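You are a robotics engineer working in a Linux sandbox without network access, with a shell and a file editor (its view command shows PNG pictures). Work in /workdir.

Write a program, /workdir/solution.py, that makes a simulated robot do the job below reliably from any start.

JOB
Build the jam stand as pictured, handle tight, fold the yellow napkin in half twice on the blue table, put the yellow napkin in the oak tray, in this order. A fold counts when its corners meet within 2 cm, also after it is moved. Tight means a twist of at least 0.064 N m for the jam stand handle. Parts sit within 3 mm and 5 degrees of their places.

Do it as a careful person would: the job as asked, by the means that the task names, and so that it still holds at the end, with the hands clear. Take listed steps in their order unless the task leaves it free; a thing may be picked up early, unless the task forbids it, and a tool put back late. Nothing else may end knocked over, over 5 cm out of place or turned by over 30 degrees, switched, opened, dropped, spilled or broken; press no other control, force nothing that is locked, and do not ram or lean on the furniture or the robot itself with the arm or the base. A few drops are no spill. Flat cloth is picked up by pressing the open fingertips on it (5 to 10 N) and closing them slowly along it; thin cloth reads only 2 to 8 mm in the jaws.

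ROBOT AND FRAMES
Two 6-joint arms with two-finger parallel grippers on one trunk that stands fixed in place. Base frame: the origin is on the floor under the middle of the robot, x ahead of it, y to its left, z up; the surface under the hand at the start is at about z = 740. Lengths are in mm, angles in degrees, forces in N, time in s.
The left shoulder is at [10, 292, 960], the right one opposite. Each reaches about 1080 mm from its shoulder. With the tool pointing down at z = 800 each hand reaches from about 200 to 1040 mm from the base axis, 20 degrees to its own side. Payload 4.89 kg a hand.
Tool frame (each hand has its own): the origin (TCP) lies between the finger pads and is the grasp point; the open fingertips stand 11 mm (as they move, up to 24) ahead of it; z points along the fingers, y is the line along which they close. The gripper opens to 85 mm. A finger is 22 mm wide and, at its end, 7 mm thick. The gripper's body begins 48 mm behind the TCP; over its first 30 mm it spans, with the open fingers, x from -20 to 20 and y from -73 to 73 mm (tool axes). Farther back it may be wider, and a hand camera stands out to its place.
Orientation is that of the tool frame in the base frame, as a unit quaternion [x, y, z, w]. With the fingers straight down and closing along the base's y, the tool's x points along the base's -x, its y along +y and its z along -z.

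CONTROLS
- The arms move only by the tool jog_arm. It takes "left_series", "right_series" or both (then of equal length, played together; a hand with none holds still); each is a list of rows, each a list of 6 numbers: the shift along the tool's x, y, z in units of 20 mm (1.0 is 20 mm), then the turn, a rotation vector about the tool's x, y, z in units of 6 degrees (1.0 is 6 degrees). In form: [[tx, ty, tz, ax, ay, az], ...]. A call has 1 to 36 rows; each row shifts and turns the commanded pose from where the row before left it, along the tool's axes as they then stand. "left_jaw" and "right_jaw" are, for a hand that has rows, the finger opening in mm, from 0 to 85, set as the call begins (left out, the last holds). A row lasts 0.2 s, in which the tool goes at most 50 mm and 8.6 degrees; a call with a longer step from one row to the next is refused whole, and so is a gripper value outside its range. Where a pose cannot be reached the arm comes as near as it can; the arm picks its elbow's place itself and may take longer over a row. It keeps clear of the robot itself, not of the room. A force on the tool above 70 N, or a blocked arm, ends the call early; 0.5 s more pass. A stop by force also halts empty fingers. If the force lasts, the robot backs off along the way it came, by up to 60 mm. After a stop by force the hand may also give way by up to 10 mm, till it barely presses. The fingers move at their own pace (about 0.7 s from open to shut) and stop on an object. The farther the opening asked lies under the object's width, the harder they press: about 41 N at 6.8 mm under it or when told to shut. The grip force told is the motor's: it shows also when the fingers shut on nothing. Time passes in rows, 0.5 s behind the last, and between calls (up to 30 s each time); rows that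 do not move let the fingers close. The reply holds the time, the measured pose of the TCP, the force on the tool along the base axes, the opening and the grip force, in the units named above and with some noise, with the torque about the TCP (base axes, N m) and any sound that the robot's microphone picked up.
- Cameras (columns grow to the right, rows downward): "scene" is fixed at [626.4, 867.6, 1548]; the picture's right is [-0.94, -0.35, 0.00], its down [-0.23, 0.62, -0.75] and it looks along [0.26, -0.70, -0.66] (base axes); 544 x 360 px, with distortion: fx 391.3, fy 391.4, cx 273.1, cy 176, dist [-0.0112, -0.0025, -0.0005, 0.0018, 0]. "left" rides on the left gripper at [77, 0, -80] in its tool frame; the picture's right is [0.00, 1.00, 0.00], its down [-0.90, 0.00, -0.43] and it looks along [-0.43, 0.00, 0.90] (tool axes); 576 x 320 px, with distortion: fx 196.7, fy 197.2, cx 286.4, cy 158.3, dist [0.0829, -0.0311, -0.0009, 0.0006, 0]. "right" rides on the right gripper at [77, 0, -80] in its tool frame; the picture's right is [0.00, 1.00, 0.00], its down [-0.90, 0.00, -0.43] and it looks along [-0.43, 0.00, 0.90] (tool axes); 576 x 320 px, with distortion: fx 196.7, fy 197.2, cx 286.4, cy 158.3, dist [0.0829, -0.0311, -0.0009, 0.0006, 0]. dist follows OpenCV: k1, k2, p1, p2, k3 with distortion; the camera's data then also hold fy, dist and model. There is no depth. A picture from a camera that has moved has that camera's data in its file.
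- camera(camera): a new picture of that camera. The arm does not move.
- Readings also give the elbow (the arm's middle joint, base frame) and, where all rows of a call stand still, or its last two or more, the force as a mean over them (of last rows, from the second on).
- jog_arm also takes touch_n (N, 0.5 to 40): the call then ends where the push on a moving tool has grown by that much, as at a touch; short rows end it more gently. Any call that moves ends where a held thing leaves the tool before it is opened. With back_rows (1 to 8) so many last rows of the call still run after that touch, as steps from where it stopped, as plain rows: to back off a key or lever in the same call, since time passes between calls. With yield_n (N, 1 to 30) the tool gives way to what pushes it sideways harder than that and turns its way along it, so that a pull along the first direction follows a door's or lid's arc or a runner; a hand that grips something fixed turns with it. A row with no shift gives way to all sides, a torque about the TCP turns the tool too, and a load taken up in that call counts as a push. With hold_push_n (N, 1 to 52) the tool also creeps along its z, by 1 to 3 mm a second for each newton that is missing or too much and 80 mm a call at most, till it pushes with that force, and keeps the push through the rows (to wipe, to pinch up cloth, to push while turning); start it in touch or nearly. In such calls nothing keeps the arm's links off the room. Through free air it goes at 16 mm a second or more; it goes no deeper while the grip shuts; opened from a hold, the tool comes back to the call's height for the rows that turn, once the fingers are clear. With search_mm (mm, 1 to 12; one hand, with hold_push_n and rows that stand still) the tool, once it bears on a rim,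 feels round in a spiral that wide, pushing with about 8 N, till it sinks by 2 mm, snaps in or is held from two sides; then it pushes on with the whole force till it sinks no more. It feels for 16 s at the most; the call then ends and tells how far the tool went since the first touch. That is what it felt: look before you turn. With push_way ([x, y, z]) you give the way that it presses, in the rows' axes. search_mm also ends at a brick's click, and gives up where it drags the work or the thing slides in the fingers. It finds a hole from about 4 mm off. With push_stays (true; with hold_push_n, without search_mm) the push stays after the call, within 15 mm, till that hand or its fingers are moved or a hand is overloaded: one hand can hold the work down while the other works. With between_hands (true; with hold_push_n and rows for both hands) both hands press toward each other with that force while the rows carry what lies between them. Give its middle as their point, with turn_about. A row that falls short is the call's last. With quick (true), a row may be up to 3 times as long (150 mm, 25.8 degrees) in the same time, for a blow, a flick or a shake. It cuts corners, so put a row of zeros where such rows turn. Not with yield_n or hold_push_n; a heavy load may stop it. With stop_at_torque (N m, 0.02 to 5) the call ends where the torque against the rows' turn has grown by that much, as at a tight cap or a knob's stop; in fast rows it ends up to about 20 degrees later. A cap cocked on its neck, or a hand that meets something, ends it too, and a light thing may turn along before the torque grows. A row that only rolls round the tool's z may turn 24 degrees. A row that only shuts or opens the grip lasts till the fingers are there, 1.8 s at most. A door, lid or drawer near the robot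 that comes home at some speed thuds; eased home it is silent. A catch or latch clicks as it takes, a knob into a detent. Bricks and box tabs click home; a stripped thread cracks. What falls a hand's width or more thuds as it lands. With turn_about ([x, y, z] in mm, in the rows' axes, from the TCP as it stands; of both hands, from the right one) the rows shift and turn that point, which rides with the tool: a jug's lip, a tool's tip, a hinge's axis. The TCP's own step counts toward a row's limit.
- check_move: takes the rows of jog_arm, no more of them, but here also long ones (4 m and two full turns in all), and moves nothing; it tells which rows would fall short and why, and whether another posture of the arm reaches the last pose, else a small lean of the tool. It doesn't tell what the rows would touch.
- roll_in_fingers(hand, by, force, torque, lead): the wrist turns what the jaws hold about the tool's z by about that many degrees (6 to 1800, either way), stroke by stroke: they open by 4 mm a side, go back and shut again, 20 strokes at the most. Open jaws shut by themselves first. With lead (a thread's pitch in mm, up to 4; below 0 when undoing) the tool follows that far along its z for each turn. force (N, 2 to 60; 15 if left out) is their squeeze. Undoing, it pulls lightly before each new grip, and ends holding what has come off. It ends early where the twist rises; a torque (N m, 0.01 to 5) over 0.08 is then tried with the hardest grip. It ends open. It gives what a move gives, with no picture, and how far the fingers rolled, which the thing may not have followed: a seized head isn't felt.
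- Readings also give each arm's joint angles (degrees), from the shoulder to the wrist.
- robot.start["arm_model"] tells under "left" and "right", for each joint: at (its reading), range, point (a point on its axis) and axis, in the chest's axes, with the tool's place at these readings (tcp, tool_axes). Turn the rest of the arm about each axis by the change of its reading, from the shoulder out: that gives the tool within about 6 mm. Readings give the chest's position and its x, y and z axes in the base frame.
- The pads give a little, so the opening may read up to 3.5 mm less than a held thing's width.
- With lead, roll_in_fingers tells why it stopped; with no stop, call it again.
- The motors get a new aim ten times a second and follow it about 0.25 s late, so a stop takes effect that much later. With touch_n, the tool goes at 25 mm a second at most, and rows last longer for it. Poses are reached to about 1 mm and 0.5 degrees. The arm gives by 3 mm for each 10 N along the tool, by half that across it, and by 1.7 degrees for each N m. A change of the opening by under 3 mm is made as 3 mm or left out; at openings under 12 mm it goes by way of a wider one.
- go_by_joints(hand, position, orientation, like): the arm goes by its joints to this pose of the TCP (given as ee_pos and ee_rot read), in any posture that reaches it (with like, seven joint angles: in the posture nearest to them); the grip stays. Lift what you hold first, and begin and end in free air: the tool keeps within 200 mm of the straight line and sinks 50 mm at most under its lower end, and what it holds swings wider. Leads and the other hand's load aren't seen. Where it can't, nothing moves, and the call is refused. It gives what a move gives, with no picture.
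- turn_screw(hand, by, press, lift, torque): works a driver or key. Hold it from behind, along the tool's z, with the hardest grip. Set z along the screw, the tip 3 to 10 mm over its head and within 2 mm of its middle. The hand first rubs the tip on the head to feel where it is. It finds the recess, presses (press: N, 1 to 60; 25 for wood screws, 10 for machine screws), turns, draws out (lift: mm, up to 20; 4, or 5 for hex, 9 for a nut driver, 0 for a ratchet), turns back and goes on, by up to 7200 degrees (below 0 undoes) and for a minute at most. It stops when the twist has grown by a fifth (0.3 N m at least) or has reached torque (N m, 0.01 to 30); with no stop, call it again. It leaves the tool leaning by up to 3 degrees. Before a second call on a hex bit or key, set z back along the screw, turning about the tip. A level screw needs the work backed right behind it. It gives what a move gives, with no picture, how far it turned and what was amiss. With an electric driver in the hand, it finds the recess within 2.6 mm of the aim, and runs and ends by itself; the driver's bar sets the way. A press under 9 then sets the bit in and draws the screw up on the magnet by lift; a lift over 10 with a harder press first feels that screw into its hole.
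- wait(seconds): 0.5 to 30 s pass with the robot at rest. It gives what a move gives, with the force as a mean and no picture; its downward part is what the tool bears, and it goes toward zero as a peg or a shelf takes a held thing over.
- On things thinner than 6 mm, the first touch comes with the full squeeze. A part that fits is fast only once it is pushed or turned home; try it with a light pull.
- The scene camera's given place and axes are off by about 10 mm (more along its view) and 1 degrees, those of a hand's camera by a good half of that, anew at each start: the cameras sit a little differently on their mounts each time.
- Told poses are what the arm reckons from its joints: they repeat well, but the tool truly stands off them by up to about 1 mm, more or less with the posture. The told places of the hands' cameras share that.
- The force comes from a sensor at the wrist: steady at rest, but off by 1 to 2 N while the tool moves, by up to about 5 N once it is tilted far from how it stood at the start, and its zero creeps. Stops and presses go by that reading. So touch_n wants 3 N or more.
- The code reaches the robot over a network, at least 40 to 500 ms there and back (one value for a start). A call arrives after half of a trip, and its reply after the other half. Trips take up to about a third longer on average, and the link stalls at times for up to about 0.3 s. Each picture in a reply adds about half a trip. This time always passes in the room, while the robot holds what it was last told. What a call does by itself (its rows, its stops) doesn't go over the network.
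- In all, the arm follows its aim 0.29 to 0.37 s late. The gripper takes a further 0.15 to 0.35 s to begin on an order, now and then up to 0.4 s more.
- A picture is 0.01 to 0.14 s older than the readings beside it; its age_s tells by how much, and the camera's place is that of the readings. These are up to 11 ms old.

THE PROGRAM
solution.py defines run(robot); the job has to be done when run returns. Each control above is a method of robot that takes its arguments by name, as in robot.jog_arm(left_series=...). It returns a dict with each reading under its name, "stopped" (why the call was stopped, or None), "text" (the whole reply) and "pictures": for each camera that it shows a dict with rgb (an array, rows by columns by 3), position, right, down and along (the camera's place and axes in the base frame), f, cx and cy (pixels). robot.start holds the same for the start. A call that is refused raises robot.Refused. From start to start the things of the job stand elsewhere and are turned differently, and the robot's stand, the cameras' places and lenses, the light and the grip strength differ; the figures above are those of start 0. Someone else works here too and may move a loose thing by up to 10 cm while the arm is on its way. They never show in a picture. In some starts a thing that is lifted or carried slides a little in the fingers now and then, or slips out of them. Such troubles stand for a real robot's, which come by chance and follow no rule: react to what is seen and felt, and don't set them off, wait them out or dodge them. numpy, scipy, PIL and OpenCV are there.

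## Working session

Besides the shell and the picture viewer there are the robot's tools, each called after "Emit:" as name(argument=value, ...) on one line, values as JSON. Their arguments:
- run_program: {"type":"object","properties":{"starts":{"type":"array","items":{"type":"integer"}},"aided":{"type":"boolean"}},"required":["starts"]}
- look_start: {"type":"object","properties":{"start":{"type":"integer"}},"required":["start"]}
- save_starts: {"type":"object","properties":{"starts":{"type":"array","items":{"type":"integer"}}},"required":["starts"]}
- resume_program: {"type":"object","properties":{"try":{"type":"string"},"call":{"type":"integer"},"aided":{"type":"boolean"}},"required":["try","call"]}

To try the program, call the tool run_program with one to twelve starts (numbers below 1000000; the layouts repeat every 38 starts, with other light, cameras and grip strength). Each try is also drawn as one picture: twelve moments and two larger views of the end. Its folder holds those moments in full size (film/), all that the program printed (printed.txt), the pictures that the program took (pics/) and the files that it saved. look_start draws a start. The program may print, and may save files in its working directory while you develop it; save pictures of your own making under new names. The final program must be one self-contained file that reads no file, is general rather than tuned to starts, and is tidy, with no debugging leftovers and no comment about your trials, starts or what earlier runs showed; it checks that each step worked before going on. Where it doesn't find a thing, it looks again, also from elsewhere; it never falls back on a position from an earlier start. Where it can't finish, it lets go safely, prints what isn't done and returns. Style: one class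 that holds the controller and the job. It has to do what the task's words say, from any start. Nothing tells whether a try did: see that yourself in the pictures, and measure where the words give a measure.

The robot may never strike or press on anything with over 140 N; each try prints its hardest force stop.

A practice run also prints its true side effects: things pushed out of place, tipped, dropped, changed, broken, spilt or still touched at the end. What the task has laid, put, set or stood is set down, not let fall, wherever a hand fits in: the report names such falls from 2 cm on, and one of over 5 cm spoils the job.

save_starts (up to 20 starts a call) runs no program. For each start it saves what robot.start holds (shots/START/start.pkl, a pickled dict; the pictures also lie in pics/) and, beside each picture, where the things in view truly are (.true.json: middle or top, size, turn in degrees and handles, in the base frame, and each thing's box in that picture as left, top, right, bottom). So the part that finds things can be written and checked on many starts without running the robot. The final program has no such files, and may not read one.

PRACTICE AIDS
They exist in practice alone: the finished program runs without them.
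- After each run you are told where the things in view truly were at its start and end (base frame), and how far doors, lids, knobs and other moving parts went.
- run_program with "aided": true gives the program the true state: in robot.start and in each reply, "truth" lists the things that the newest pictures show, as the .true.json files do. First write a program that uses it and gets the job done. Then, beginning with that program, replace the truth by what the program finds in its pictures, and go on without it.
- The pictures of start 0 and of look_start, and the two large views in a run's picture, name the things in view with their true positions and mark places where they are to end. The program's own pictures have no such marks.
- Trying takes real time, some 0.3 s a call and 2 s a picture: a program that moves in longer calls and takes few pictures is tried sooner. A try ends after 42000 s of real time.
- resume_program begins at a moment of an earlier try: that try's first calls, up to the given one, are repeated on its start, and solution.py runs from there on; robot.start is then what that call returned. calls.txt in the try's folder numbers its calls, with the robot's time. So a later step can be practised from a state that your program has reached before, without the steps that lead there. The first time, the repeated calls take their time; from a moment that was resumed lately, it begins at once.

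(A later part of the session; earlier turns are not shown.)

Emit:
run_program(starts=[3024,3025,3026,3027,3028,3029,3030,3031,3032,3033,3034,3035])

```text
start 3024: the program ran to its end; ended at 566 s after 219 calls; force stops 0; side effects: none; picture: runs/042_start3024/film.png
truly, at the start (base frame, mm): jam stand base middle [673.0, -327.0, 755.0], turned -88.0 degrees; marmalade pot middle [841.0, -190.0, 770.0], turned -82.0 degrees; jam pot lid middle [922.0, -282.0, 754.0], turned -94.0 degrees; raspberry jam pot middle [784.0, -272.0, 770.0], turned -84.0 degrees; jam pot lid middle [929.0, -372.0, 754.0], turned -78.0 degrees; jam spoon middle [861.0, -450.0, 804.0], turned -113.0 degrees; jam spoon middle [909.0, -471.0, 804.0], turned -113.0 degrees; jam stand handle middle [1013.0, -258.0, 751.0], turned -157.0 degrees; yellow napkin middle [835.0, 25.0, 741.0], its own corners [[637.0, 177.0, 741.0], [679.0, -172.0, 741.0], [1034.0, -129.0, 741.0], [991.0, 221.0, 741.0]], 99% lying open; blue table top [960.0, 20.0, 740.0], turned -90.0 degrees; napkin tray top [877.0, 423.0, 745.0], turned -83.0 degrees
truly, at the end (base frame, mm): jam stand base middle [672.0, -326.0, 755.0], turned -87.0 degrees; marmalade pot middle [669.0, -272.0, 783.0], turned -125.0 degrees; jam pot lid middle [669.0, -273.0, 821.0], turned -136.0 degrees; raspberry jam pot middle [674.0, -379.0, 783.0], turned -37.0 degrees; jam pot lid middle [674.0, -378.0, 821.0], turned -5.0 degrees; jam spoon middle [703.0, -325.0, 804.0], turned -88.0 degrees; jam spoon middle [640.0, -328.0, 804.0], turned -102.0 degrees; jam stand handle middle [672.0, -326.0, 820.0], turned -69.0 degrees; yellow napkin middle [872.0, 426.0, 747.0], its own corners [[953.0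, 517.0, 747.0], [947.0, 517.0, 748.0], [947.0, 517.0, 749.0], [953.0, 518.0, 746.0]], 26% lying open; blue table top [960.0, 20.0, 740.0], turned -90.0 degrees; napkin tray top [877.0, 423.0, 745.0], turned -83.0 degrees; oak tray middle [877.0, 423.0, 757.0], turned -83.0 degrees; spoon block middle [885.0, -461.0, 751.0], turned -113.0 degrees
The jam stand is built, and the napkin lies folded in the tray.

start 3025: the program ran to its end; ended at 582 s after 233 calls; force stops 0; side effects: none; picture: runs/042_start3025/film.png
truly, at the start (base frame, mm): jam stand base middle [685.0, -300.0, 755.0], turned -86.0 degrees; marmalade pot middle [787.0, -220.0, 770.0], turned -102.0 degrees; jam pot lid middle [933.0, -283.0, 754.0], turned -102.0 degrees; raspberry jam pot middle [799.0, -309.0, 770.0], turned -100.0 degrees; jam pot lid middle [878.0, -363.0, 754.0], turned -97.0 degrees; jam spoon middle [901.0, -460.0, 804.0], turned -67.0 degrees; jam spoon middle [949.0, -439.0, 804.0], turned -67.0 degrees; jam stand handle middle [1011.0, -234.0, 751.0], turned -173.0 degrees; yellow napkin middle [835.0, 25.0, 741.0], its own corners [[637.0, 177.0, 741.0], [679.0, -172.0, 741.0], [1034.0, -129.0, 741.0], [991.0, 221.0, 741.0]], 99% lying open; blue table top [960.0, 20.0, 740.0], turned -90.0 degrees; napkin tray top [867.0, 418.0, 745.0], turned -91.0 degrees; spoon block middle [925.0, -450.0, 751.0], turned -67.0 degrees
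truly, at the end (base frame, mm): jam stand base middle [685.0, -301.0, 755.0], turned -86.0 degrees; marmalade pot middle [681.0, -248.0, 783.0], turned -143.0 degrees; jam pot lid middle [689.0, -354.0, 821.0], turned -52.0 degrees; raspberry jam pot middle [689.0, -354.0, 783.0], turned -50.0 degrees; jam pot lid middle [681.0, -248.0, 821.0], turned -135.0 degrees; jam spoon middle [716.0, -298.0, 804.0], turned -86.0 degrees; jam spoon middle [653.0, -303.0, 804.0], turned -86.0 degrees; jam stand handle middle [685.0, -301.0, 820.0], turned -27.0 degrees; yellow napkin middle [859.0, 423.0, 748.0], its own corners [[950.0, 503.0, 747.0], [949.0, 502.0, 748.0], [949.0, 501.0, 749.0], [950.0, 504.0, 746.0]], 26% lying open; blue table top [960.0, 20.0, 740.0], turned -90.0 degrees; napkin tray top [867.0, 418.0, 745.0], turned -91.0 degrees; oak tray middle [867.0, 418.0, 757.0], turned -91.0 degrees
The jam stand is built, and the napkin lies folded in the tray.

start 3026: the program ran to its end; ended at 529 s after 212 calls; force stops 0; side effects: none; picture: runs/042_start3026/film.png
truly, at the start (base frame, mm): jam stand base middle [676.0, -272.0, 755.0], turned -89.0 degrees; marmalade pot middle [817.0, -197.0, 770.0], turned -103.0 degrees; jam pot lid middle [920.0, -274.0, 754.0], turned -124.0 degrees; raspberry jam pot middle [780.0, -317.0, 770.0], turned -84.0 degrees; jam pot lid middle [947.0, -402.0, 754.0], turned -105.0 degrees; jam spoon middle [801.0, -457.0, 804.0], turned -104.0 degrees; jam spoon middle [852.0, -469.0, 804.0], turned -104.0 degrees; jam stand handle middle [1067.0, -205.0, 751.0], turned 175.0 degrees; yellow napkin middle [835.0, 25.0, 741.0], its own corners [[637.0, 177.0, 741.0], [679.0, -172.0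, 741.0], [1034.0, -129.0, 741.0], [991.0, 221.0, 741.0]], 99% lying open; blue table top [960.0, 20.0, 740.0], turned -90.0 degrees; napkin tray top [902.0, 364.0, 745.0], turned -87.0 degrees; spoon block middle [827.0, -463.0, 751.0], turned -104.0 degrees
truly, at the end (base frame, mm): jam stand base middle [677.0, -272.0, 755.0], turned -89.0 degrees; marmalade pot middle [675.0, -218.0, 783.0], turned -146.0 degrees; jam pot lid middle [676.0, -219.0, 821.0], turned -168.0 degrees; raspberry jam pot middle [677.0, -325.0, 783.0], turned -38.0 degrees; jam pot lid middle [677.0, -324.0, 821.0], turned -73.0 degrees; jam spoon middle [709.0, -271.0, 804.0], turned -89.0 degrees; jam spoon middle [644.0, -273.0, 804.0], turned -89.0 degrees; jam stand handle middle [677.0, -272.0, 820.0], turned -44.0 degrees; yellow napkin middle [897.0, 367.0, 747.0], its own corners [[983.0, 453.0, 747.0], [974.0, 455.0, 748.0], [975.0, 456.0, 749.0], [984.0, 454.0, 746.0]], 25% lying open; blue table top [960.0, 20.0, 740.0], turned -90.0 degrees; napkin tray top [902.0, 364.0, 745.0], turned -87.0 degrees; spoon block middle [827.0, -463.0, 751.0], turned -104.0 degrees; oak tray middle [902.0, 364.0, 757.0], turned -87.0 degrees
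The jam stand is built, and the napkin lies folded in the tray.

start 3027: the program ran to its end; ended at 505 s after 206 calls; force stops 0; side effects: none; picture: runs/042_start3027/film.png
truly, at the start (base frame, mm): jam stand base middle [688.0, -285.0, 755.0], turned -86.0 degrees; marmalade pot middle [848.0, -191.0, 770.0], turned -78.0 degrees; jam pot lid middle [950.0, -192.0, 754.0], turned -118.0 degrees; raspberry jam pot middle [785.0, -313.0, 770.0], turned -89.0 degrees; jam pot lid middle [953.0, -389.0, 754.0], turned -76.0 degrees; jam spoon middle [760.0, -450.0, 804.0], turned -67.0 degrees; jam spoon middle [808.0, -430.0, 804.0], turned -67.0 degrees; jam stand handle middle [1042.0, -276.0, 751.0], turned 175.0 degrees; yellow napkin middle [835.0, 25.0, 741.0], its own corners [[637.0, 177.0, 741.0], [679.0, -172.0, 741.0], [1034.0, -129.0, 741.0], [991.0, 221.0, 741.0]], 99% lying open; blue table top [960.0, 20.0, 740.0], turned -90.0 degrees; napkin tray top [910.0, 413.0, 745.0], turned -83.0 degrees; spoon block middle [784.0, -440.0, 751.0], turned -67.0 degrees
truly, at the end (base frame, mm): jam stand base middle [688.0, -285.0, 755.0], turned -86.0 degrees; marmalade pot middle [684.0, -232.0, 783.0], turned -119.0 degrees; jam pot lid middle [684.0, -233.0, 821.0], turned -174.0 degrees; raspberry jam pot middle [692.0, -338.0, 783.0], turned -40.0 degrees; jam pot lid middle [692.0, -338.0, 821.0], turned -27.0 degrees; jam spoon middle [720.0, -283.0, 804.0], turned -86.0 degrees; jam spoon middle [656.0, -288.0, 804.0], turned -86.0 degrees; jam stand handle middle [688.0, -285.0, 820.0], turned -40.0 degrees; yellow napkin middle [907.0, 409.0, 748.0], its own corners [[977.0, 507.0, 747.0], [986.0, 497.0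, 747.0], [986.0, 499.0, 748.0], [978.0, 507.0, 746.0]], 26% lying open; blue table top [960.0, 20.0, 740.0], turned -90.0 degrees; napkin tray top [910.0, 413.0, 745.0], turned -83.0 degrees; spoon block middle [784.0, -440.0, 751.0], turned -67.0 degrees; oak tray middle [910.0, 413.0, 757.0], turned -83.0 degrees
The jam stand is built, and the napkin lies folded in the tray.

start 3028: the program ran to its end; ended at 584 s after 229 calls; force stops 0; side effects: none; picture: runs/042_start3028/film.png
truly, at the start (base frame, mm): jam stand base middle [701.0, -286.0, 755.0], turned -88.0 degrees; marmalade pot middle [842.0, -196.0, 770.0], turned -85.0 degrees; jam pot lid middle [914.0, -285.0, 754.0], turned -86.0 degrees; raspberry jam pot middle [798.0, -344.0, 770.0], turned -88.0 degrees; jam pot lid middle [899.0, -364.0, 754.0], turned -90.0 degrees; jam spoon middle [783.0, -450.0, 804.0], turned -83.0 degrees; jam spoon middle [835.0, -444.0, 804.0], turned -83.0 degrees; jam stand handle middle [986.0, -272.0, 751.0], turned -167.0 degrees; yellow napkin middle [835.0, 25.0, 741.0], its own corners [[637.0, 177.0, 741.0], [679.0, -172.0, 741.0], [1034.0, -129.0, 741.0], [991.0, 221.0, 741.0]], 99% lying open; blue table top [960.0, 20.0, 740.0], turned -90.0 degrees; napkin tray top [919.0, 419.0, 745.0], turned -107.0 degrees; spoon block middle [809.0, -447.0, 751.0], turned -83.0 degrees
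truly, at the end (base frame, mm): jam stand base middle [700.0, -286.0, 755.0], turned -89.0 degrees; marmalade pot middle [700.0, -233.0, 783.0], turned -128.0 degrees; jam pot lid middle [701.0, -339.0, 821.0], turned -33.0 degrees; raspberry jam pot middle [702.0, -340.0, 783.0], turned -42.0 degrees; jam pot lid middle [700.0, -233.0, 821.0], turned -133.0 degrees; jam spoon middle [732.0, -285.0, 804.0], turned -88.0 degrees; jam spoon middle [668.0, -287.0, 804.0], turned -89.0 degrees; jam stand handle middle [700.0, -286.0, 820.0], turned -31.0 degrees; yellow napkin middle [919.0, 422.0, 747.0], its own corners [[1028.0, 480.0, 747.0], [1017.0, 482.0, 748.0], [1016.0, 481.0, 749.0], [1029.0, 481.0, 746.0]], 26% lying open; blue table top [960.0, 20.0, 740.0], turned -90.0 degrees; napkin tray top [919.0, 419.0, 745.0], turned -107.0 degrees; spoon block middle [809.0, -447.0, 751.0], turned -83.0 degrees
The jam stand is built, and the napkin lies folded in the tray.

start 3029: the program ran to its end; ended at 496 s after 208 calls; force stops 0; side effects: none; picture: runs/042_start3029/film.png
truly, at the start (base frame, mm): jam stand base middle [664.0, -319.0, 755.0], turned -91.0 degrees; marmalade pot middle [786.0, -247.0, 770.0], turned -85.0 degrees; jam pot lid middle [885.0, -192.0, 754.0], turned -109.0 degrees; raspberry jam pot middle [789.0, -335.0, 770.0], turned -77.0 degrees; jam pot lid middle [880.0, -304.0, 754.0], turned -95.0 degrees; jam spoon middle [826.0, -436.0, 804.0], turned -98.0 degrees; jam spoon middle [878.0, -443.0, 804.0], turned -98.0 degrees; jam stand handle middle [979.0, -317.0, 751.0], turned -148.0 degrees; yellow napkin middle [835.0, 25.0, 741.0], its own corners [[637.0, 177.0, 741.0], [679.0,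 -172.0, 741.0], [1034.0, -129.0, 741.0], [991.0, 221.0, 741.0]], 99% lying open; blue table top [960.0, 20.0, 740.0], turned -90.0 degrees; napkin tray top [932.0, 404.0, 745.0], turned -89.0 degrees; oak tray middle [932.0, 404.0, 757.0], turned -89.0 degrees; spoon block middle [852.0, -440.0, 751.0], turned -98.0 degrees
truly, at the end (base frame, mm): jam stand base middle [664.0, -319.0, 755.0], turned -91.0 degrees; marmalade pot middle [666.0, -265.0, 783.0], turned -131.0 degrees; jam pot lid middle [664.0, -373.0, 821.0], turned -66.0 degrees; raspberry jam pot middle [664.0, -373.0, 783.0], turned -33.0 degrees; jam pot lid middle [666.0, -265.0, 821.0], turned -141.0 degrees; jam spoon middle [696.0, -319.0, 804.0], turned -91.0 degrees; jam spoon middle [632.0, -318.0, 804.0], turned -91.0 degrees; jam stand handle middle [664.0, -319.0, 820.0], turned -38.0 degrees; yellow napkin middle [929.0, 419.0, 748.0], its own corners [[999.0, 503.0, 749.0], [1025.0, 493.0, 746.0], [1026.0, 493.0, 746.0], [1004.0, 503.0, 748.0]], 26% lying open; blue table top [960.0, 20.0, 740.0], turned -90.0 degrees; napkin tray top [932.0, 404.0, 745.0], turned -89.0 degrees; spoon block middle [852.0, -440.0, 751.0], turned -98.0 degrees
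The jam stand is built, and the napkin lies folded in the tray.

start 3030: the program ran to its end; ended at 494 s after 204 calls; force stops 0; side effects: none; picture: runs/042_start3030/film.png
truly, at the start (base frame, mm): jam stand base middle [675.0, -317.0, 755.0], turned -93.0 degrees; marmalade pot middle [851.0, -198.0, 770.0], turned -97.0 degrees; jam pot lid middle [870.0, -289.0, 754.0], turned -89.0 degrees; raspberry jam pot middle [773.0, -346.0, 770.0], turned -88.0 degrees; jam pot lid middle [949.0, -334.0, 754.0], turned -87.0 degrees; jam spoon middle [810.0, -446.0, 804.0], turned -108.0 degrees; jam spoon middle [860.0, -462.0, 804.0], turned -108.0 degrees; jam stand handle middle [1017.0, -272.0, 751.0], turned -171.0 degrees; yellow napkin middle [835.0, 25.0, 741.0], its own corners [[637.0, 177.0, 741.0], [679.0, -172.0, 741.0], [1034.0, -129.0, 741.0], [991.0, 221.0, 741.0]], 99% lying open; blue table top [960.0, 20.0, 740.0], turned -90.0 degrees; napkin tray top [904.0, 393.0, 745.0], turned -100.0 degrees; spoon block middle [835.0, -454.0, 751.0], turned -108.0 degrees
truly, at the end (base frame, mm): jam stand base middle [675.0, -317.0, 755.0], turned -94.0 degrees; marmalade pot middle [678.0, -264.0, 783.0], turned -145.0 degrees; jam pot lid middle [678.0, -265.0, 821.0], turned -138.0 degrees; raspberry jam pot middle [671.0, -371.0, 783.0], turned -46.0 degrees; jam pot lid middle [671.0, -370.0, 821.0], turned -47.0 degrees; jam spoon middle [706.0, -320.0, 804.0], turned -94.0 degrees; jam spoon middle [642.0, -315.0, 804.0], turned -94.0 degrees; jam stand handle middle [675.0, -317.0, 820.0], turned -38.0 degrees; yellow napkin middle [902.0, 396.0, 747.0], its own corners [[1002.0, 466.0, 747.0], [999.0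, 464.0, 748.0], [998.0, 464.0, 749.0], [1003.0, 467.0, 746.0]], 26% lying open; blue table top [960.0, 20.0, 740.0], turned -90.0 degrees; napkin tray top [904.0, 393.0, 745.0], turned -100.0 degrees; spoon block middle [835.0, -454.0, 751.0], turned -108.0 degrees; oak tray middle [904.0, 393.0, 757.0], turned -100.0 degrees
The jam stand is built, and the napkin lies folded in the tray.

start 3031: the program ran to its end; ended at 542 s after 204 calls; force stops 0; side effects: none; picture: runs/042_start3031/film.png
truly, at the start (base frame, mm): jam stand base middle [681.0, -335.0, 755.0], turned -99.0 degrees; marmalade pot middle [822.0, -193.0, 770.0], turned -104.0 degrees; jam pot lid middle [901.0, -289.0, 754.0], turned -106.0 degrees; raspberry jam pot middle [806.0, -305.0, 770.0], turned -93.0 degrees; jam pot lid middle [938.0, -411.0, 754.0], turned -113.0 degrees; jam spoon middle [788.0, -445.0, 804.0], turned -75.0 degrees; jam spoon middle [839.0, -432.0, 804.0], turned -75.0 degrees; jam stand handle middle [1039.0, -230.0, 751.0], turned 161.0 degrees; yellow napkin middle [835.0, 25.0, 741.0], its own corners [[637.0, 177.0, 741.0], [679.0, -172.0, 741.0], [1034.0, -129.0, 741.0], [991.0, 221.0, 741.0]], 99% lying open; blue table top [960.0, 20.0, 740.0], turned -90.0 degrees; napkin tray top [879.0, 435.0, 745.0], turned -81.0 degrees; spoon block middle [814.0, -439.0, 751.0], turned -75.0 degrees
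truly, at the end (base frame, mm): jam stand base middle [680.0, -335.0, 755.0], turned -100.0 degrees; marmalade pot middle [689.0, -282.0, 783.0], turned -159.0 degrees; jam pot lid middle [689.0, -282.0, 821.0], turned -161.0 degrees; raspberry jam pot middle [672.0, -388.0, 783.0], turned -58.0 degrees; jam pot lid middle [672.0, -387.0, 821.0], turned -78.0 degrees; jam spoon middle [712.0, -340.0, 804.0], turned -99.0 degrees; jam spoon middle [648.0, -330.0, 804.0], turned -100.0 degrees; jam stand handle middle [680.0, -335.0, 820.0], turned -38.0 degrees; yellow napkin middle [878.0, 437.0, 747.0], its own corners [[952.0, 533.0, 747.0], [947.0, 533.0, 747.0], [948.0, 534.0, 748.0], [952.0, 535.0, 746.0]], 26% lying open; blue table top [960.0, 20.0, 740.0], turned -90.0 degrees; napkin tray top [879.0, 435.0, 745.0], turned -81.0 degrees; spoon block middle [814.0, -439.0, 751.0], turned -75.0 degrees; oak tray middle [879.0, 435.0, 757.0], turned -81.0 degrees
The jam stand is built, and the napkin lies folded in the tray.

start 3032: the program ran to its end; ended at 300 s after 97 calls; force stops 0; side effects: none; picture: runs/042_start3032/film.png
truly, at the start (base frame, mm): jam stand base middle [679.0, -302.0, 755.0], turned -93.0 degrees; marmalade pot middle [800.0, -234.0, 770.0], turned -84.0 degrees; jam pot lid middle [897.0, -285.0, 754.0], turned -109.0 degrees; raspberry jam pot middle [803.0, -331.0, 770.0], turned -84.0 degrees; jam pot lid middle [951.0, -395.0, 754.0], turned -92.0 degrees; jam spoon middle [797.0, -455.0, 804.0], turned -74.0 degrees; jam spoon middle [847.0, -441.0, 804.0], turned -74.0 degrees; jam stand handle middle [1028.0, -241.0, 751.0], turned -151.0 degrees; yellow napkin middle [835.0, 25.0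, 741.0], its own corners [[637.0, 177.0, 741.0], [679.0, -172.0, 741.0], [1034.0, -129.0, 741.0], [991.0, 221.0, 741.0]], 99% lying open; blue table top [960.0, 20.0, 740.0], turned -90.0 degrees; napkin tray top [918.0, 399.0, 745.0], turned -106.0 degrees; spoon block middle [822.0, -448.0, 751.0], turned -74.0 degrees
truly, at the end (base frame, mm): jam stand base middle [679.0, -302.0, 755.0], turned -93.0 degrees; marmalade pot middle [706.0, -235.0, 792.0], turned -125.0 degrees; jam pot lid middle [897.0, -285.0, 754.0], turned -109.0 degrees; raspberry jam pot middle [803.0, -331.0, 770.0], turned -84.0 degrees; jam pot lid middle [951.0, -395.0, 754.0], turned -92.0 degrees; jam spoon middle [797.0, -455.0, 804.0], turned -74.0 degrees; jam spoon middle [847.0, -441.0, 804.0], turned -74.0 degrees; jam stand handle middle [679.0, -302.0, 820.0], turned -59.0 degrees; yellow napkin middle [835.0, 25.0, 741.0], its own corners [[637.0, 177.0, 741.0], [679.0, -172.0, 741.0], [1034.0, -129.0, 741.0], [991.0, 221.0, 741.0]], 99% lying open; blue table top [960.0, 20.0, 740.0], turned -90.0 degrees; napkin tray top [918.0, 399.0, 745.0], turned -106.0 degrees; spoon block middle [822.0, -448.0, 751.0], turned -74.0 degrees; oak tray middle [918.0, 399.0, 757.0], turned -106.0 degrees
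Not done: building the jam stand, the first fold, the second fold, laying the napkin in the tray (the marmalade is no longer where it was).

start 3033: the program ran to its end; ended at 498 s after 212 calls; force stops 0; side effects: none; picture: runs/042_start3033/film.png
truly, at the start (base frame, mm): jam stand base middle [682.0, -317.0, 755.0], turned -95.0 degrees; marmalade pot middle [799.0, -213.0, 770.0], turned -93.0 degrees; jam pot lid middle [893.0, -269.0, 754.0], turned -84.0 degrees; raspberry jam pot middle [785.0, -324.0, 770.0], turned -101.0 degrees; jam pot lid middle [961.0, -383.0, 754.0], turned -111.0 degrees; jam spoon middle [866.0, -470.0, 804.0], turned -82.0 degrees; jam spoon middle [918.0, -463.0, 804.0], turned -82.0 degrees; jam stand handle middle [1032.0, -249.0, 751.0], turned 152.0 degrees; yellow napkin middle [835.0, 25.0, 741.0], its own corners [[637.0, 177.0, 741.0], [679.0, -172.0, 741.0], [1034.0, -129.0, 741.0], [991.0, 221.0, 741.0]], 99% lying open; blue table top [960.0, 20.0, 740.0], turned -90.0 degrees; napkin tray top [880.0, 383.0, 745.0], turned -83.0 degrees; oak tray middle [880.0, 383.0, 757.0], turned -83.0 degrees
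truly, at the end (base frame, mm): jam stand base middle [682.0, -317.0, 755.0], turned -95.0 degrees; marmalade pot middle [687.0, -263.0, 783.0], turned -143.0 degrees; jam pot lid middle [686.0, -264.0, 821.0], turned -135.0 degrees; raspberry jam pot middle [677.0, -370.0, 783.0], turned -60.0 degrees; jam pot lid middle [678.0, -369.0, 821.0], turned -41.0 degrees; jam spoon middle [713.0, -319.0, 804.0], turned -95.0 degrees; jam spoon middle [650.0, -314.0, 804.0], turned -95.0 degrees; jam stand handle middle [682.0, -317.0, 820.0], turned -26.0 degrees; yellow napkin middle [875.0, 389.0, 747.0], its own corners [[958.0, 480.0, 747.0], [948.0, 481.0, 748.0], [949.0, 481.0, 749.0], [958.0, 480.0, 746.0]], 26% lying open; blue table top [960.0, 20.0, 740.0], turned -90.0 degrees; napkin tray top [880.0, 383.0, 745.0], turned -83.0 degrees; oak tray middle [880.0, 383.0, 757.0], turned -83.0 degrees; spoon block middle [892.0, -466.0, 751.0], turned -82.0 degrees
The jam stand is built, and the napkin lies folded in the tray.

start 3034: the program ran to its end; ended at 563 s after 204 calls; force stops 0; side effects: none; picture: runs/042_start3034/film.png
truly, at the start (base frame, mm): jam stand base middle [697.0, -280.0, 755.0], turned -86.0 degrees; marmalade pot middle [875.0, -188.0, 770.0], turned -95.0 degrees; jam pot lid middle [880.0, -280.0, 754.0], turned -90.0 degrees; raspberry jam pot middle [808.0, -302.0, 770.0], turned -92.0 degrees; jam pot lid middle [938.0, -398.0, 754.0], turned -104.0 degrees; jam spoon middle [738.0, -450.0, 804.0], turned -91.0 degrees; jam spoon middle [790.0, -451.0, 804.0], turned -91.0 degrees; jam stand handle middle [967.0, -279.0, 751.0], turned -154.0 degrees; yellow napkin middle [835.0, 25.0,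 741.0], its own corners [[637.0, 177.0, 741.0], [679.0, -172.0, 741.0], [1034.0, -129.0, 741.0], [991.0, 221.0, 741.0]], 99% lying open; blue table top [960.0, 20.0, 740.0], turned -90.0 degrees; napkin tray top [810.0, 402.0, 745.0], turned -82.0 degrees; spoon block middle [764.0, -450.0, 751.0], turned -91.0 degrees
truly, at the end (base frame, mm): jam stand base middle [698.0, -281.0, 755.0], turned -86.0 degrees; marmalade pot middle [695.0, -227.0, 783.0], turned -135.0 degrees; jam pot lid middle [695.0, -228.0, 821.0], turned -131.0 degrees; raspberry jam pot middle [701.0, -335.0, 783.0], turned -44.0 degrees; jam pot lid middle [702.0, -335.0, 821.0], turned -55.0 degrees; jam spoon middle [730.0, -279.0, 804.0], turned -86.0 degrees; jam spoon middle [666.0, -283.0, 804.0], turned -86.0 degrees; jam stand handle middle [698.0, -281.0, 820.0], turned -31.0 degrees; yellow napkin middle [808.0, 404.0, 747.0], its own corners [[887.0, 498.0, 747.0], [881.0, 498.0, 748.0], [881.0, 497.0, 749.0], [886.0, 498.0, 746.0]], 26% lying open; blue table top [960.0, 20.0, 740.0], turned -90.0 degrees; napkin tray top [810.0, 402.0, 745.0], turned -82.0 degrees; spoon block middle [764.0, -450.0, 751.0], turned -91.0 degrees; oak tray middle [810.0, 402.0, 757.0], turned -82.0 degrees
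The jam stand is built, and the napkin lies folded in the tray.

start 3035: the program ran to its end; ended at 511 s after 209 calls; force stops 0; side effects: none; picture: runs/042_start3035/film.png
truly, at the start (base frame, mm): jam stand base middle [683.0, -275.0, 755.0], turned -88.0 degrees; marmalade pot middle [807.0, -204.0, 770.0], turned -94.0 degrees; jam pot lid middle [954.0, -267.0, 754.0], turned -53.0 degrees; raspberry jam pot middle [794.0, -284.0, 770.0], turned -83.0 degrees; jam pot lid middle [928.0, -368.0, 754.0], turned -88.0 degrees; jam spoon middle [817.0, -450.0, 804.0], turned -104.0 degrees; jam spoon middle [868.0, -463.0, 804.0], turned -104.0 degrees; jam stand handle middle [1044.0, -214.0, 751.0], turned -159.0 degrees; yellow napkin middle [835.0, 25.0, 741.0], its own corners [[637.0, 177.0, 741.0], [679.0, -172.0, 741.0], [1034.0, -129.0, 741.0], [991.0, 221.0, 741.0]], 99% lying open; blue table top [960.0, 20.0, 740.0], turned -90.0 degrees; napkin tray top [913.0, 417.0, 745.0], turned -91.0 degrees; spoon block middle [843.0, -456.0, 751.0], turned -104.0 degrees
truly, at the end (base frame, mm): jam stand base middle [682.0, -276.0, 755.0], turned -88.0 degrees; marmalade pot middle [679.0, -223.0, 783.0], turned -122.0 degrees; jam pot lid middle [683.0, -329.0, 821.0], turned -6.0 degrees; raspberry jam pot middle [684.0, -329.0, 783.0], turned -35.0 degrees; jam pot lid middle [679.0, -224.0, 821.0], turned -130.0 degrees; jam spoon middle [714.0, -275.0, 804.0], turned -87.0 degrees; jam spoon middle [650.0, -278.0, 804.0], turned -88.0 degrees; jam stand handle middle [682.0, -276.0, 820.0], turned -42.0 degrees; yellow napkin middle [909.0, 417.0, 747.0], its own corners [[999.0, 501.0, 747.0], [990.0,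 501.0, 748.0], [991.0, 501.0, 749.0], [999.0, 501.0, 746.0]], 26% lying open; blue table top [960.0, 20.0, 740.0], turned -90.0 degrees; napkin tray top [913.0, 417.0, 745.0], turned -91.0 degrees; spoon block middle [843.0, -456.0, 751.0], turned -104.0 degrees
The jam stand is built, and the napkin lies folded in the tray.
```

```bash
cd /workdir; ls runs | tail -14; ls dev | tr '\n' ' '; cat dev/probe.py; cat dev/v46.py
```

```text
041_start3022
041_start3023
042_start3024
042_start3025
042_start3026
042_start3027
042_start3028
042_start3029
042_start3030
042_start3031
042_start3032
042_start3033
042_start3034
042_start3035
_e.py _t.py base.py build.sh col.py crop.py dry.py dry2.py e1.py e10.py e11.py e12.py e2.py e3.py e36.py e37.py e38.py e39.py e4.py e40.py e5.py e6.py e60.py e61.py e62.py e63.py e7.py e8.py e9.py ed.py eq.py fix.pkl h.py inj1.py inj2.py inj3.py inj4.py inj5.py jam6.py kin.py lg.sh m6.py mont.py mounts.pkl nap10.py nap11.py nap12.py nap13.py nap14.py nap6.py nap7.py nap8.py nap9.py pk2.py pokes.py probe.py r.sh reach.py res.sh sheet.py show.sh sp1.py tr1.py v1.py v10.py v11.py v12.py v13.py v14.py v15.py v16.py v17.py v18.py v19.py v2.py v20.py v21.py v22.py v23.py v24.py v25.py v26.py v27.py v28.py v29.py v3.py v30.py v31.py v32.py v33.py v34.py v35.py v36.py v37.py v38.py v39.py v4.py v40.py v41.py v42.py v43.py v44.py v45.py v46.py v5.py v6.py v7.py v8.py v9.py vars.py vis.py vis2.py which.py x1.py x2.py x3.py x4.py x5.py x6.py x7.py xs.sh xs2.sh xs3.sh # Notes (dev only)


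# ======== development probe ========
import pickle, traceback, sys, copy
np.set_printoptions(precision=1, suppress=True, linewidth=220)
LOG = open('log.txt', 'w', buffering=1)
def log(*a): print(*a, file=LOG)
NAMES = dict(base='jam stand base', block='spoon block', lid='jam pot lid', marmalade='marmalade pot', raspberry='raspberry jam pot', handle='jam stand handle', tray='napkin tray', spoon='jam spoon')
NAMES.update({'lying ' + k: v for k, v in NAMES.items()})
def callers():
    f, out = sys._getframe(2), []
    while f:
        if f.f_code.co_name not in ('send', 'jog', 'move', 'go', 'stay', 'persist', 'do', 'run', 'build_stand', '<listcomp>', 'look') and isinstance(f.f_locals.get('self'), Job): out.append(f.f_code.co_name)
        f = f.f_back
    out = [x for i, x in enumerate(out) if i == 0 or x != out[i-1]]
    return '<'.join(out[:3])
class Probe(Job):
    n = 0; truth = []; calls = 0
    def send(self, control, hands, **a):
        self.calls += 1
        try: Job.send(self, control, hands, **a)
        except self.Hitch as e: self.calls -= 1; log('REFUSED', callers(), e); raise
        l = self.reply
        extra = [x for x in l['text'].split('\n') if not x.startswith(('left_', 'right_', 'chest', 'time_s', 'left joints', 'right joints', 'stopped'))]
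        for h in hands:
            log(self.calls, h[0].upper(), l['time_s'], callers(), l[h+'_ee_pos'], 'F', l.get(h+'_mean force', l[h+'_force']), 'w', l[h+'_width'], l[h+'_gripper_force'], (l['stopped'] or '').replace('\n', ' ')[:110], extra or '')
    def move(self, ways, *a, **k):
        r = Job.move(self, ways, *a, **k)
        for h in ways:
            d = self.pose(h)[0] - ways[h][-1][0]
            if not r and np.linalg.norm(d) > 4: log('   MISS', h, d)
        return r
    def stance(self, *a):
        r = Job.stance(self, *a); log('   STANCE', a, round(r[1], 1), round(askew(r[0], np.eye(3)), 1)); return r
    def look(self, hand):
        got = self.robot.camera(camera=hand); self.calls += 1; self.truth = got.get('truth') or []
        d = dict(got['pictures'][hand]); d['reply'] = {k: v for k, v in self.reply.items() if k != 'pictures'}; d['truth'] = self.truth
        view = self.make_view(hand, got['pictures'][hand])
        d['state'] = copy.deepcopy({k: getattr(self, k) for k in ('mounting', 'blue', 'loose', 'riders', 'held', 'table_edge')})
        pickle.dump(d, open('p%03d_%s_%s.pkl' % (self.calls, hand, callers().replace('<', '-')), 'wb'))
        log(self.calls, 'LOOK', hand, callers())
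        for t in self.truth:
            if t['name'] == 'yellow napkin' and self.table_edge:
                c = np.array(t['own_corners']); log('   NAP spread %.0f' % max(np.linalg.norm(a-b) for a in c for b in c), 'AD %.0f BC %.0f' % (np.linalg.norm(c[0]-c[3]), np.linalg.norm(c[1]-c[2])), c.astype(int).tolist(), t['top_z'])
        return view
    def true(self, name, place):
        T = [t for t in self.truth if t['name'] == NAMES[name]]
        if not T: return ''
        t = min(T, key=lambda t: apart(t.get('centre', t.get('top')), place))
        return 'off %s yaw %.1f z %s tilt %s' % (place[:2] - t.get('centre', t.get('top'))[:2], wrap(place[3] - t['yaw'] - 90, 90 if name == 'tray' else 180), t.get('foot_top_z'), t.get('tilt'))
    def refine(self, view, name, guess, **o):
        r = Job.refine(self, view, name, guess, **o)
        if sys._getframe(1).f_code.co_name != 'search' and 'survey' not in callers().split('<')[0]: log('   FIT', name, r[0], 'moved', r[0] - guess, 'sight %.2f match %.2f' % r[1:], self.true(name, r[0]))
        return r
    def survey(self, **a):
        v = Job.survey(self, **a)
        for n, ps in self.loose.items():
            for p in ps: log('   AT', n, p, self.true(n, p))
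        return v
    def cloth(self, *a, **k):
        r = Job.cloth(self, *a, **k); log('   CLOTH', r and (r.centre, round(r.yaw, 1), r.size, r.whole)); return r
    def solve_mounting(self, *a):
        r = Job.solve_mounting(self, *a); log('   MOUNT', r); return r
    def touch_down(self, *a, **k):
        r = Job.touch_down(self, *a, **k); log('   TOUCH %.1f' % r); return r
    def note_seated(self, view, carrier, seat):
        Job.note_seated(self, view, carrier, seat); log('   SITS', carrier, seat, seat in self.riders[carrier])
    def find_tray(self):
        r = Job.find_tray(self); log('   TRAY', r, self.true('tray', r)); return r
    def lying_grip(self, name, place):
        r = Job.lying_grip(self, name, place); log('   PLAN', name, place, r.direct, r.roll, round(r.cost)); return r
    def recover(self):
        log('HITCH', repr(sys.exc_info()[1])); Job.recover(self)
def run(robot):
    j = Probe(robot)
    try: j.do()
    except Exception: log('FAILED', traceback.format_exc()); print(traceback.format_exc()[-600:])
    log('END', j.reply['time_s'])
import sys,glob,numpy as np
from PIL import Image, ImageDraw
rows=[]
for d in sorted(glob.glob('/workdir/runs/%s_*'%sys.argv[1])):
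    calls=[l.split() for l in open(d+'/calls.txt')]
    cams=[int(c[0]) for c in calls if c[3]=='camera']
    pics=[f for f in sorted(glob.glob(d+'/pics/*.png')) if '/000_' not in f]
    assert len(pics)==len(cams),(len(pics),len(cams))
    for c in calls:
        if c[3]=='go_by_joints':
            k=int(np.searchsorted(cams,int(c[0]))); row=[]
            for i in (k-2,k-1,k,k+1):
                im=Image.open(pics[max(i,0)]).convert('RGB').resize((480,267)); ImageDraw.Draw(im).text((3,255),'%s call %d (recovery at %s)'%(d[-4:],cams[max(i,0)],c[0]),fill=(255,255,0)); row.append(np.array(im))
            rows.append(np.hstack(row))
for n in range(0,len(rows),4): Image.fromarray(np.vstack(rows[n:n+4])).save('/tmp/r%d.png'%(n//4))
print(len(rows))
```

```bash
cd /workdir; ls runs/042_start3032 runs/042_start3032/pics | tr '\n' ' '; echo; cut -c1-170 runs/042_start3032/calls.txt | sed -n 30,100p
```

```text
runs/042_start3032: calls.txt film film.png pics printed.txt solution.py  runs/042_start3032/pics: 000_left.json 000_left.png 000_right.json 000_right.png 000_scene.json 000_scene.png 002_right.json 002_right.png 004_right.json 004_right.png 007_right.json 007_right.png 009_right.json 009_right.png 011_right.json 011_right.png 014_right.json 014_right.png 018_right.json 018_right.png 021_right.json 021_right.png 032_right.json 032_right.png 043_right.json 043_right.png 045_right.json 045_right.png 059_right.json 059_right.png 061_right.json 061_right.png 072_right.json 072_right.png 075_right.json 075_right.png 080_right.json 080_right.png 083_right.json 083_right.png 085_right.json 085_right.png 091_right.json 091_right.png 093_right.json 093_right.png 099_right.json 099_right.png 102_right.json 102_right.png 104_right.json 104_right.png 110_right.json 110_right.png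 112_right.json 112_right.png 114_right.json 114_right.png 117_right.json 117_right.png 
30 64.9 s jog_arm
31 66.6 s jog_arm
32 71.6 s jog_arm
33 71.7 s camera
34 74.7 s jog_arm
35 74.8 s camera
36 79.3 s jog_arm
37 81.8 s jog_arm
38 83.1 s jog_arm
39 85.0 s jog_arm
40 87.0 s jog_arm
41 161.3 s roll_in_fingers
42 162.9 s jog_arm
43 167.8 s jog_arm
44 172.7 s jog_arm
45 172.8 s camera
46 176.2 s jog_arm
47 176.3 s camera
48 179.8 s jog_arm
49 181.7 s jog_arm
50 183.1 s jog_arm
51 186.5 s jog_arm
52 188.3 s jog_arm
53 190.6 s jog_arm
54 193.4 s go_by_joints
55 197.1 s jog_arm
56 197.2 s camera
57 205.0 s jog_arm
58 205.1 s camera
59 206.8 s jog_arm
60 208.9 s jog_arm
61 211.1 s go_by_joints
62 215.0 s jog_arm
63 215.1 s camera
64 221.7 s jog_arm
65 221.8 s camera
66 227.8 s jog_arm
67 227.9 s camera
68 229.6 s jog_arm
69 231.7 s jog_arm
70 233.6 s go_by_joints
71 237.1 s jog_arm
72 237.2 s camera
73 245.2 s jog_arm
74 245.3 s camera
75 247.0 s jog_arm
76 249.1 s jog_arm
77 251.2 s go_by_joints
78 255.1 s jog_arm
79 255.2 s camera
80 262.1 s jog_arm
81 262.1 s camera
82 268.5 s jog_arm
83 268.6 s camera
84 270.3 s jog_arm
85 272.4 s jog_arm
86 274.9 s go_by_joints
87 277.9 s jog_arm
88 278.0 s camera
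89 285.2 s jog_arm
90 285.3 s camera
91 288.9 s jog_arm
92 289.0 s camera
93 294.2 s jog_arm
94 294.3 s camera
95 296.0 s jog_arm
96 298.1 s jog_arm
97 300.3 s go_by_joints
```

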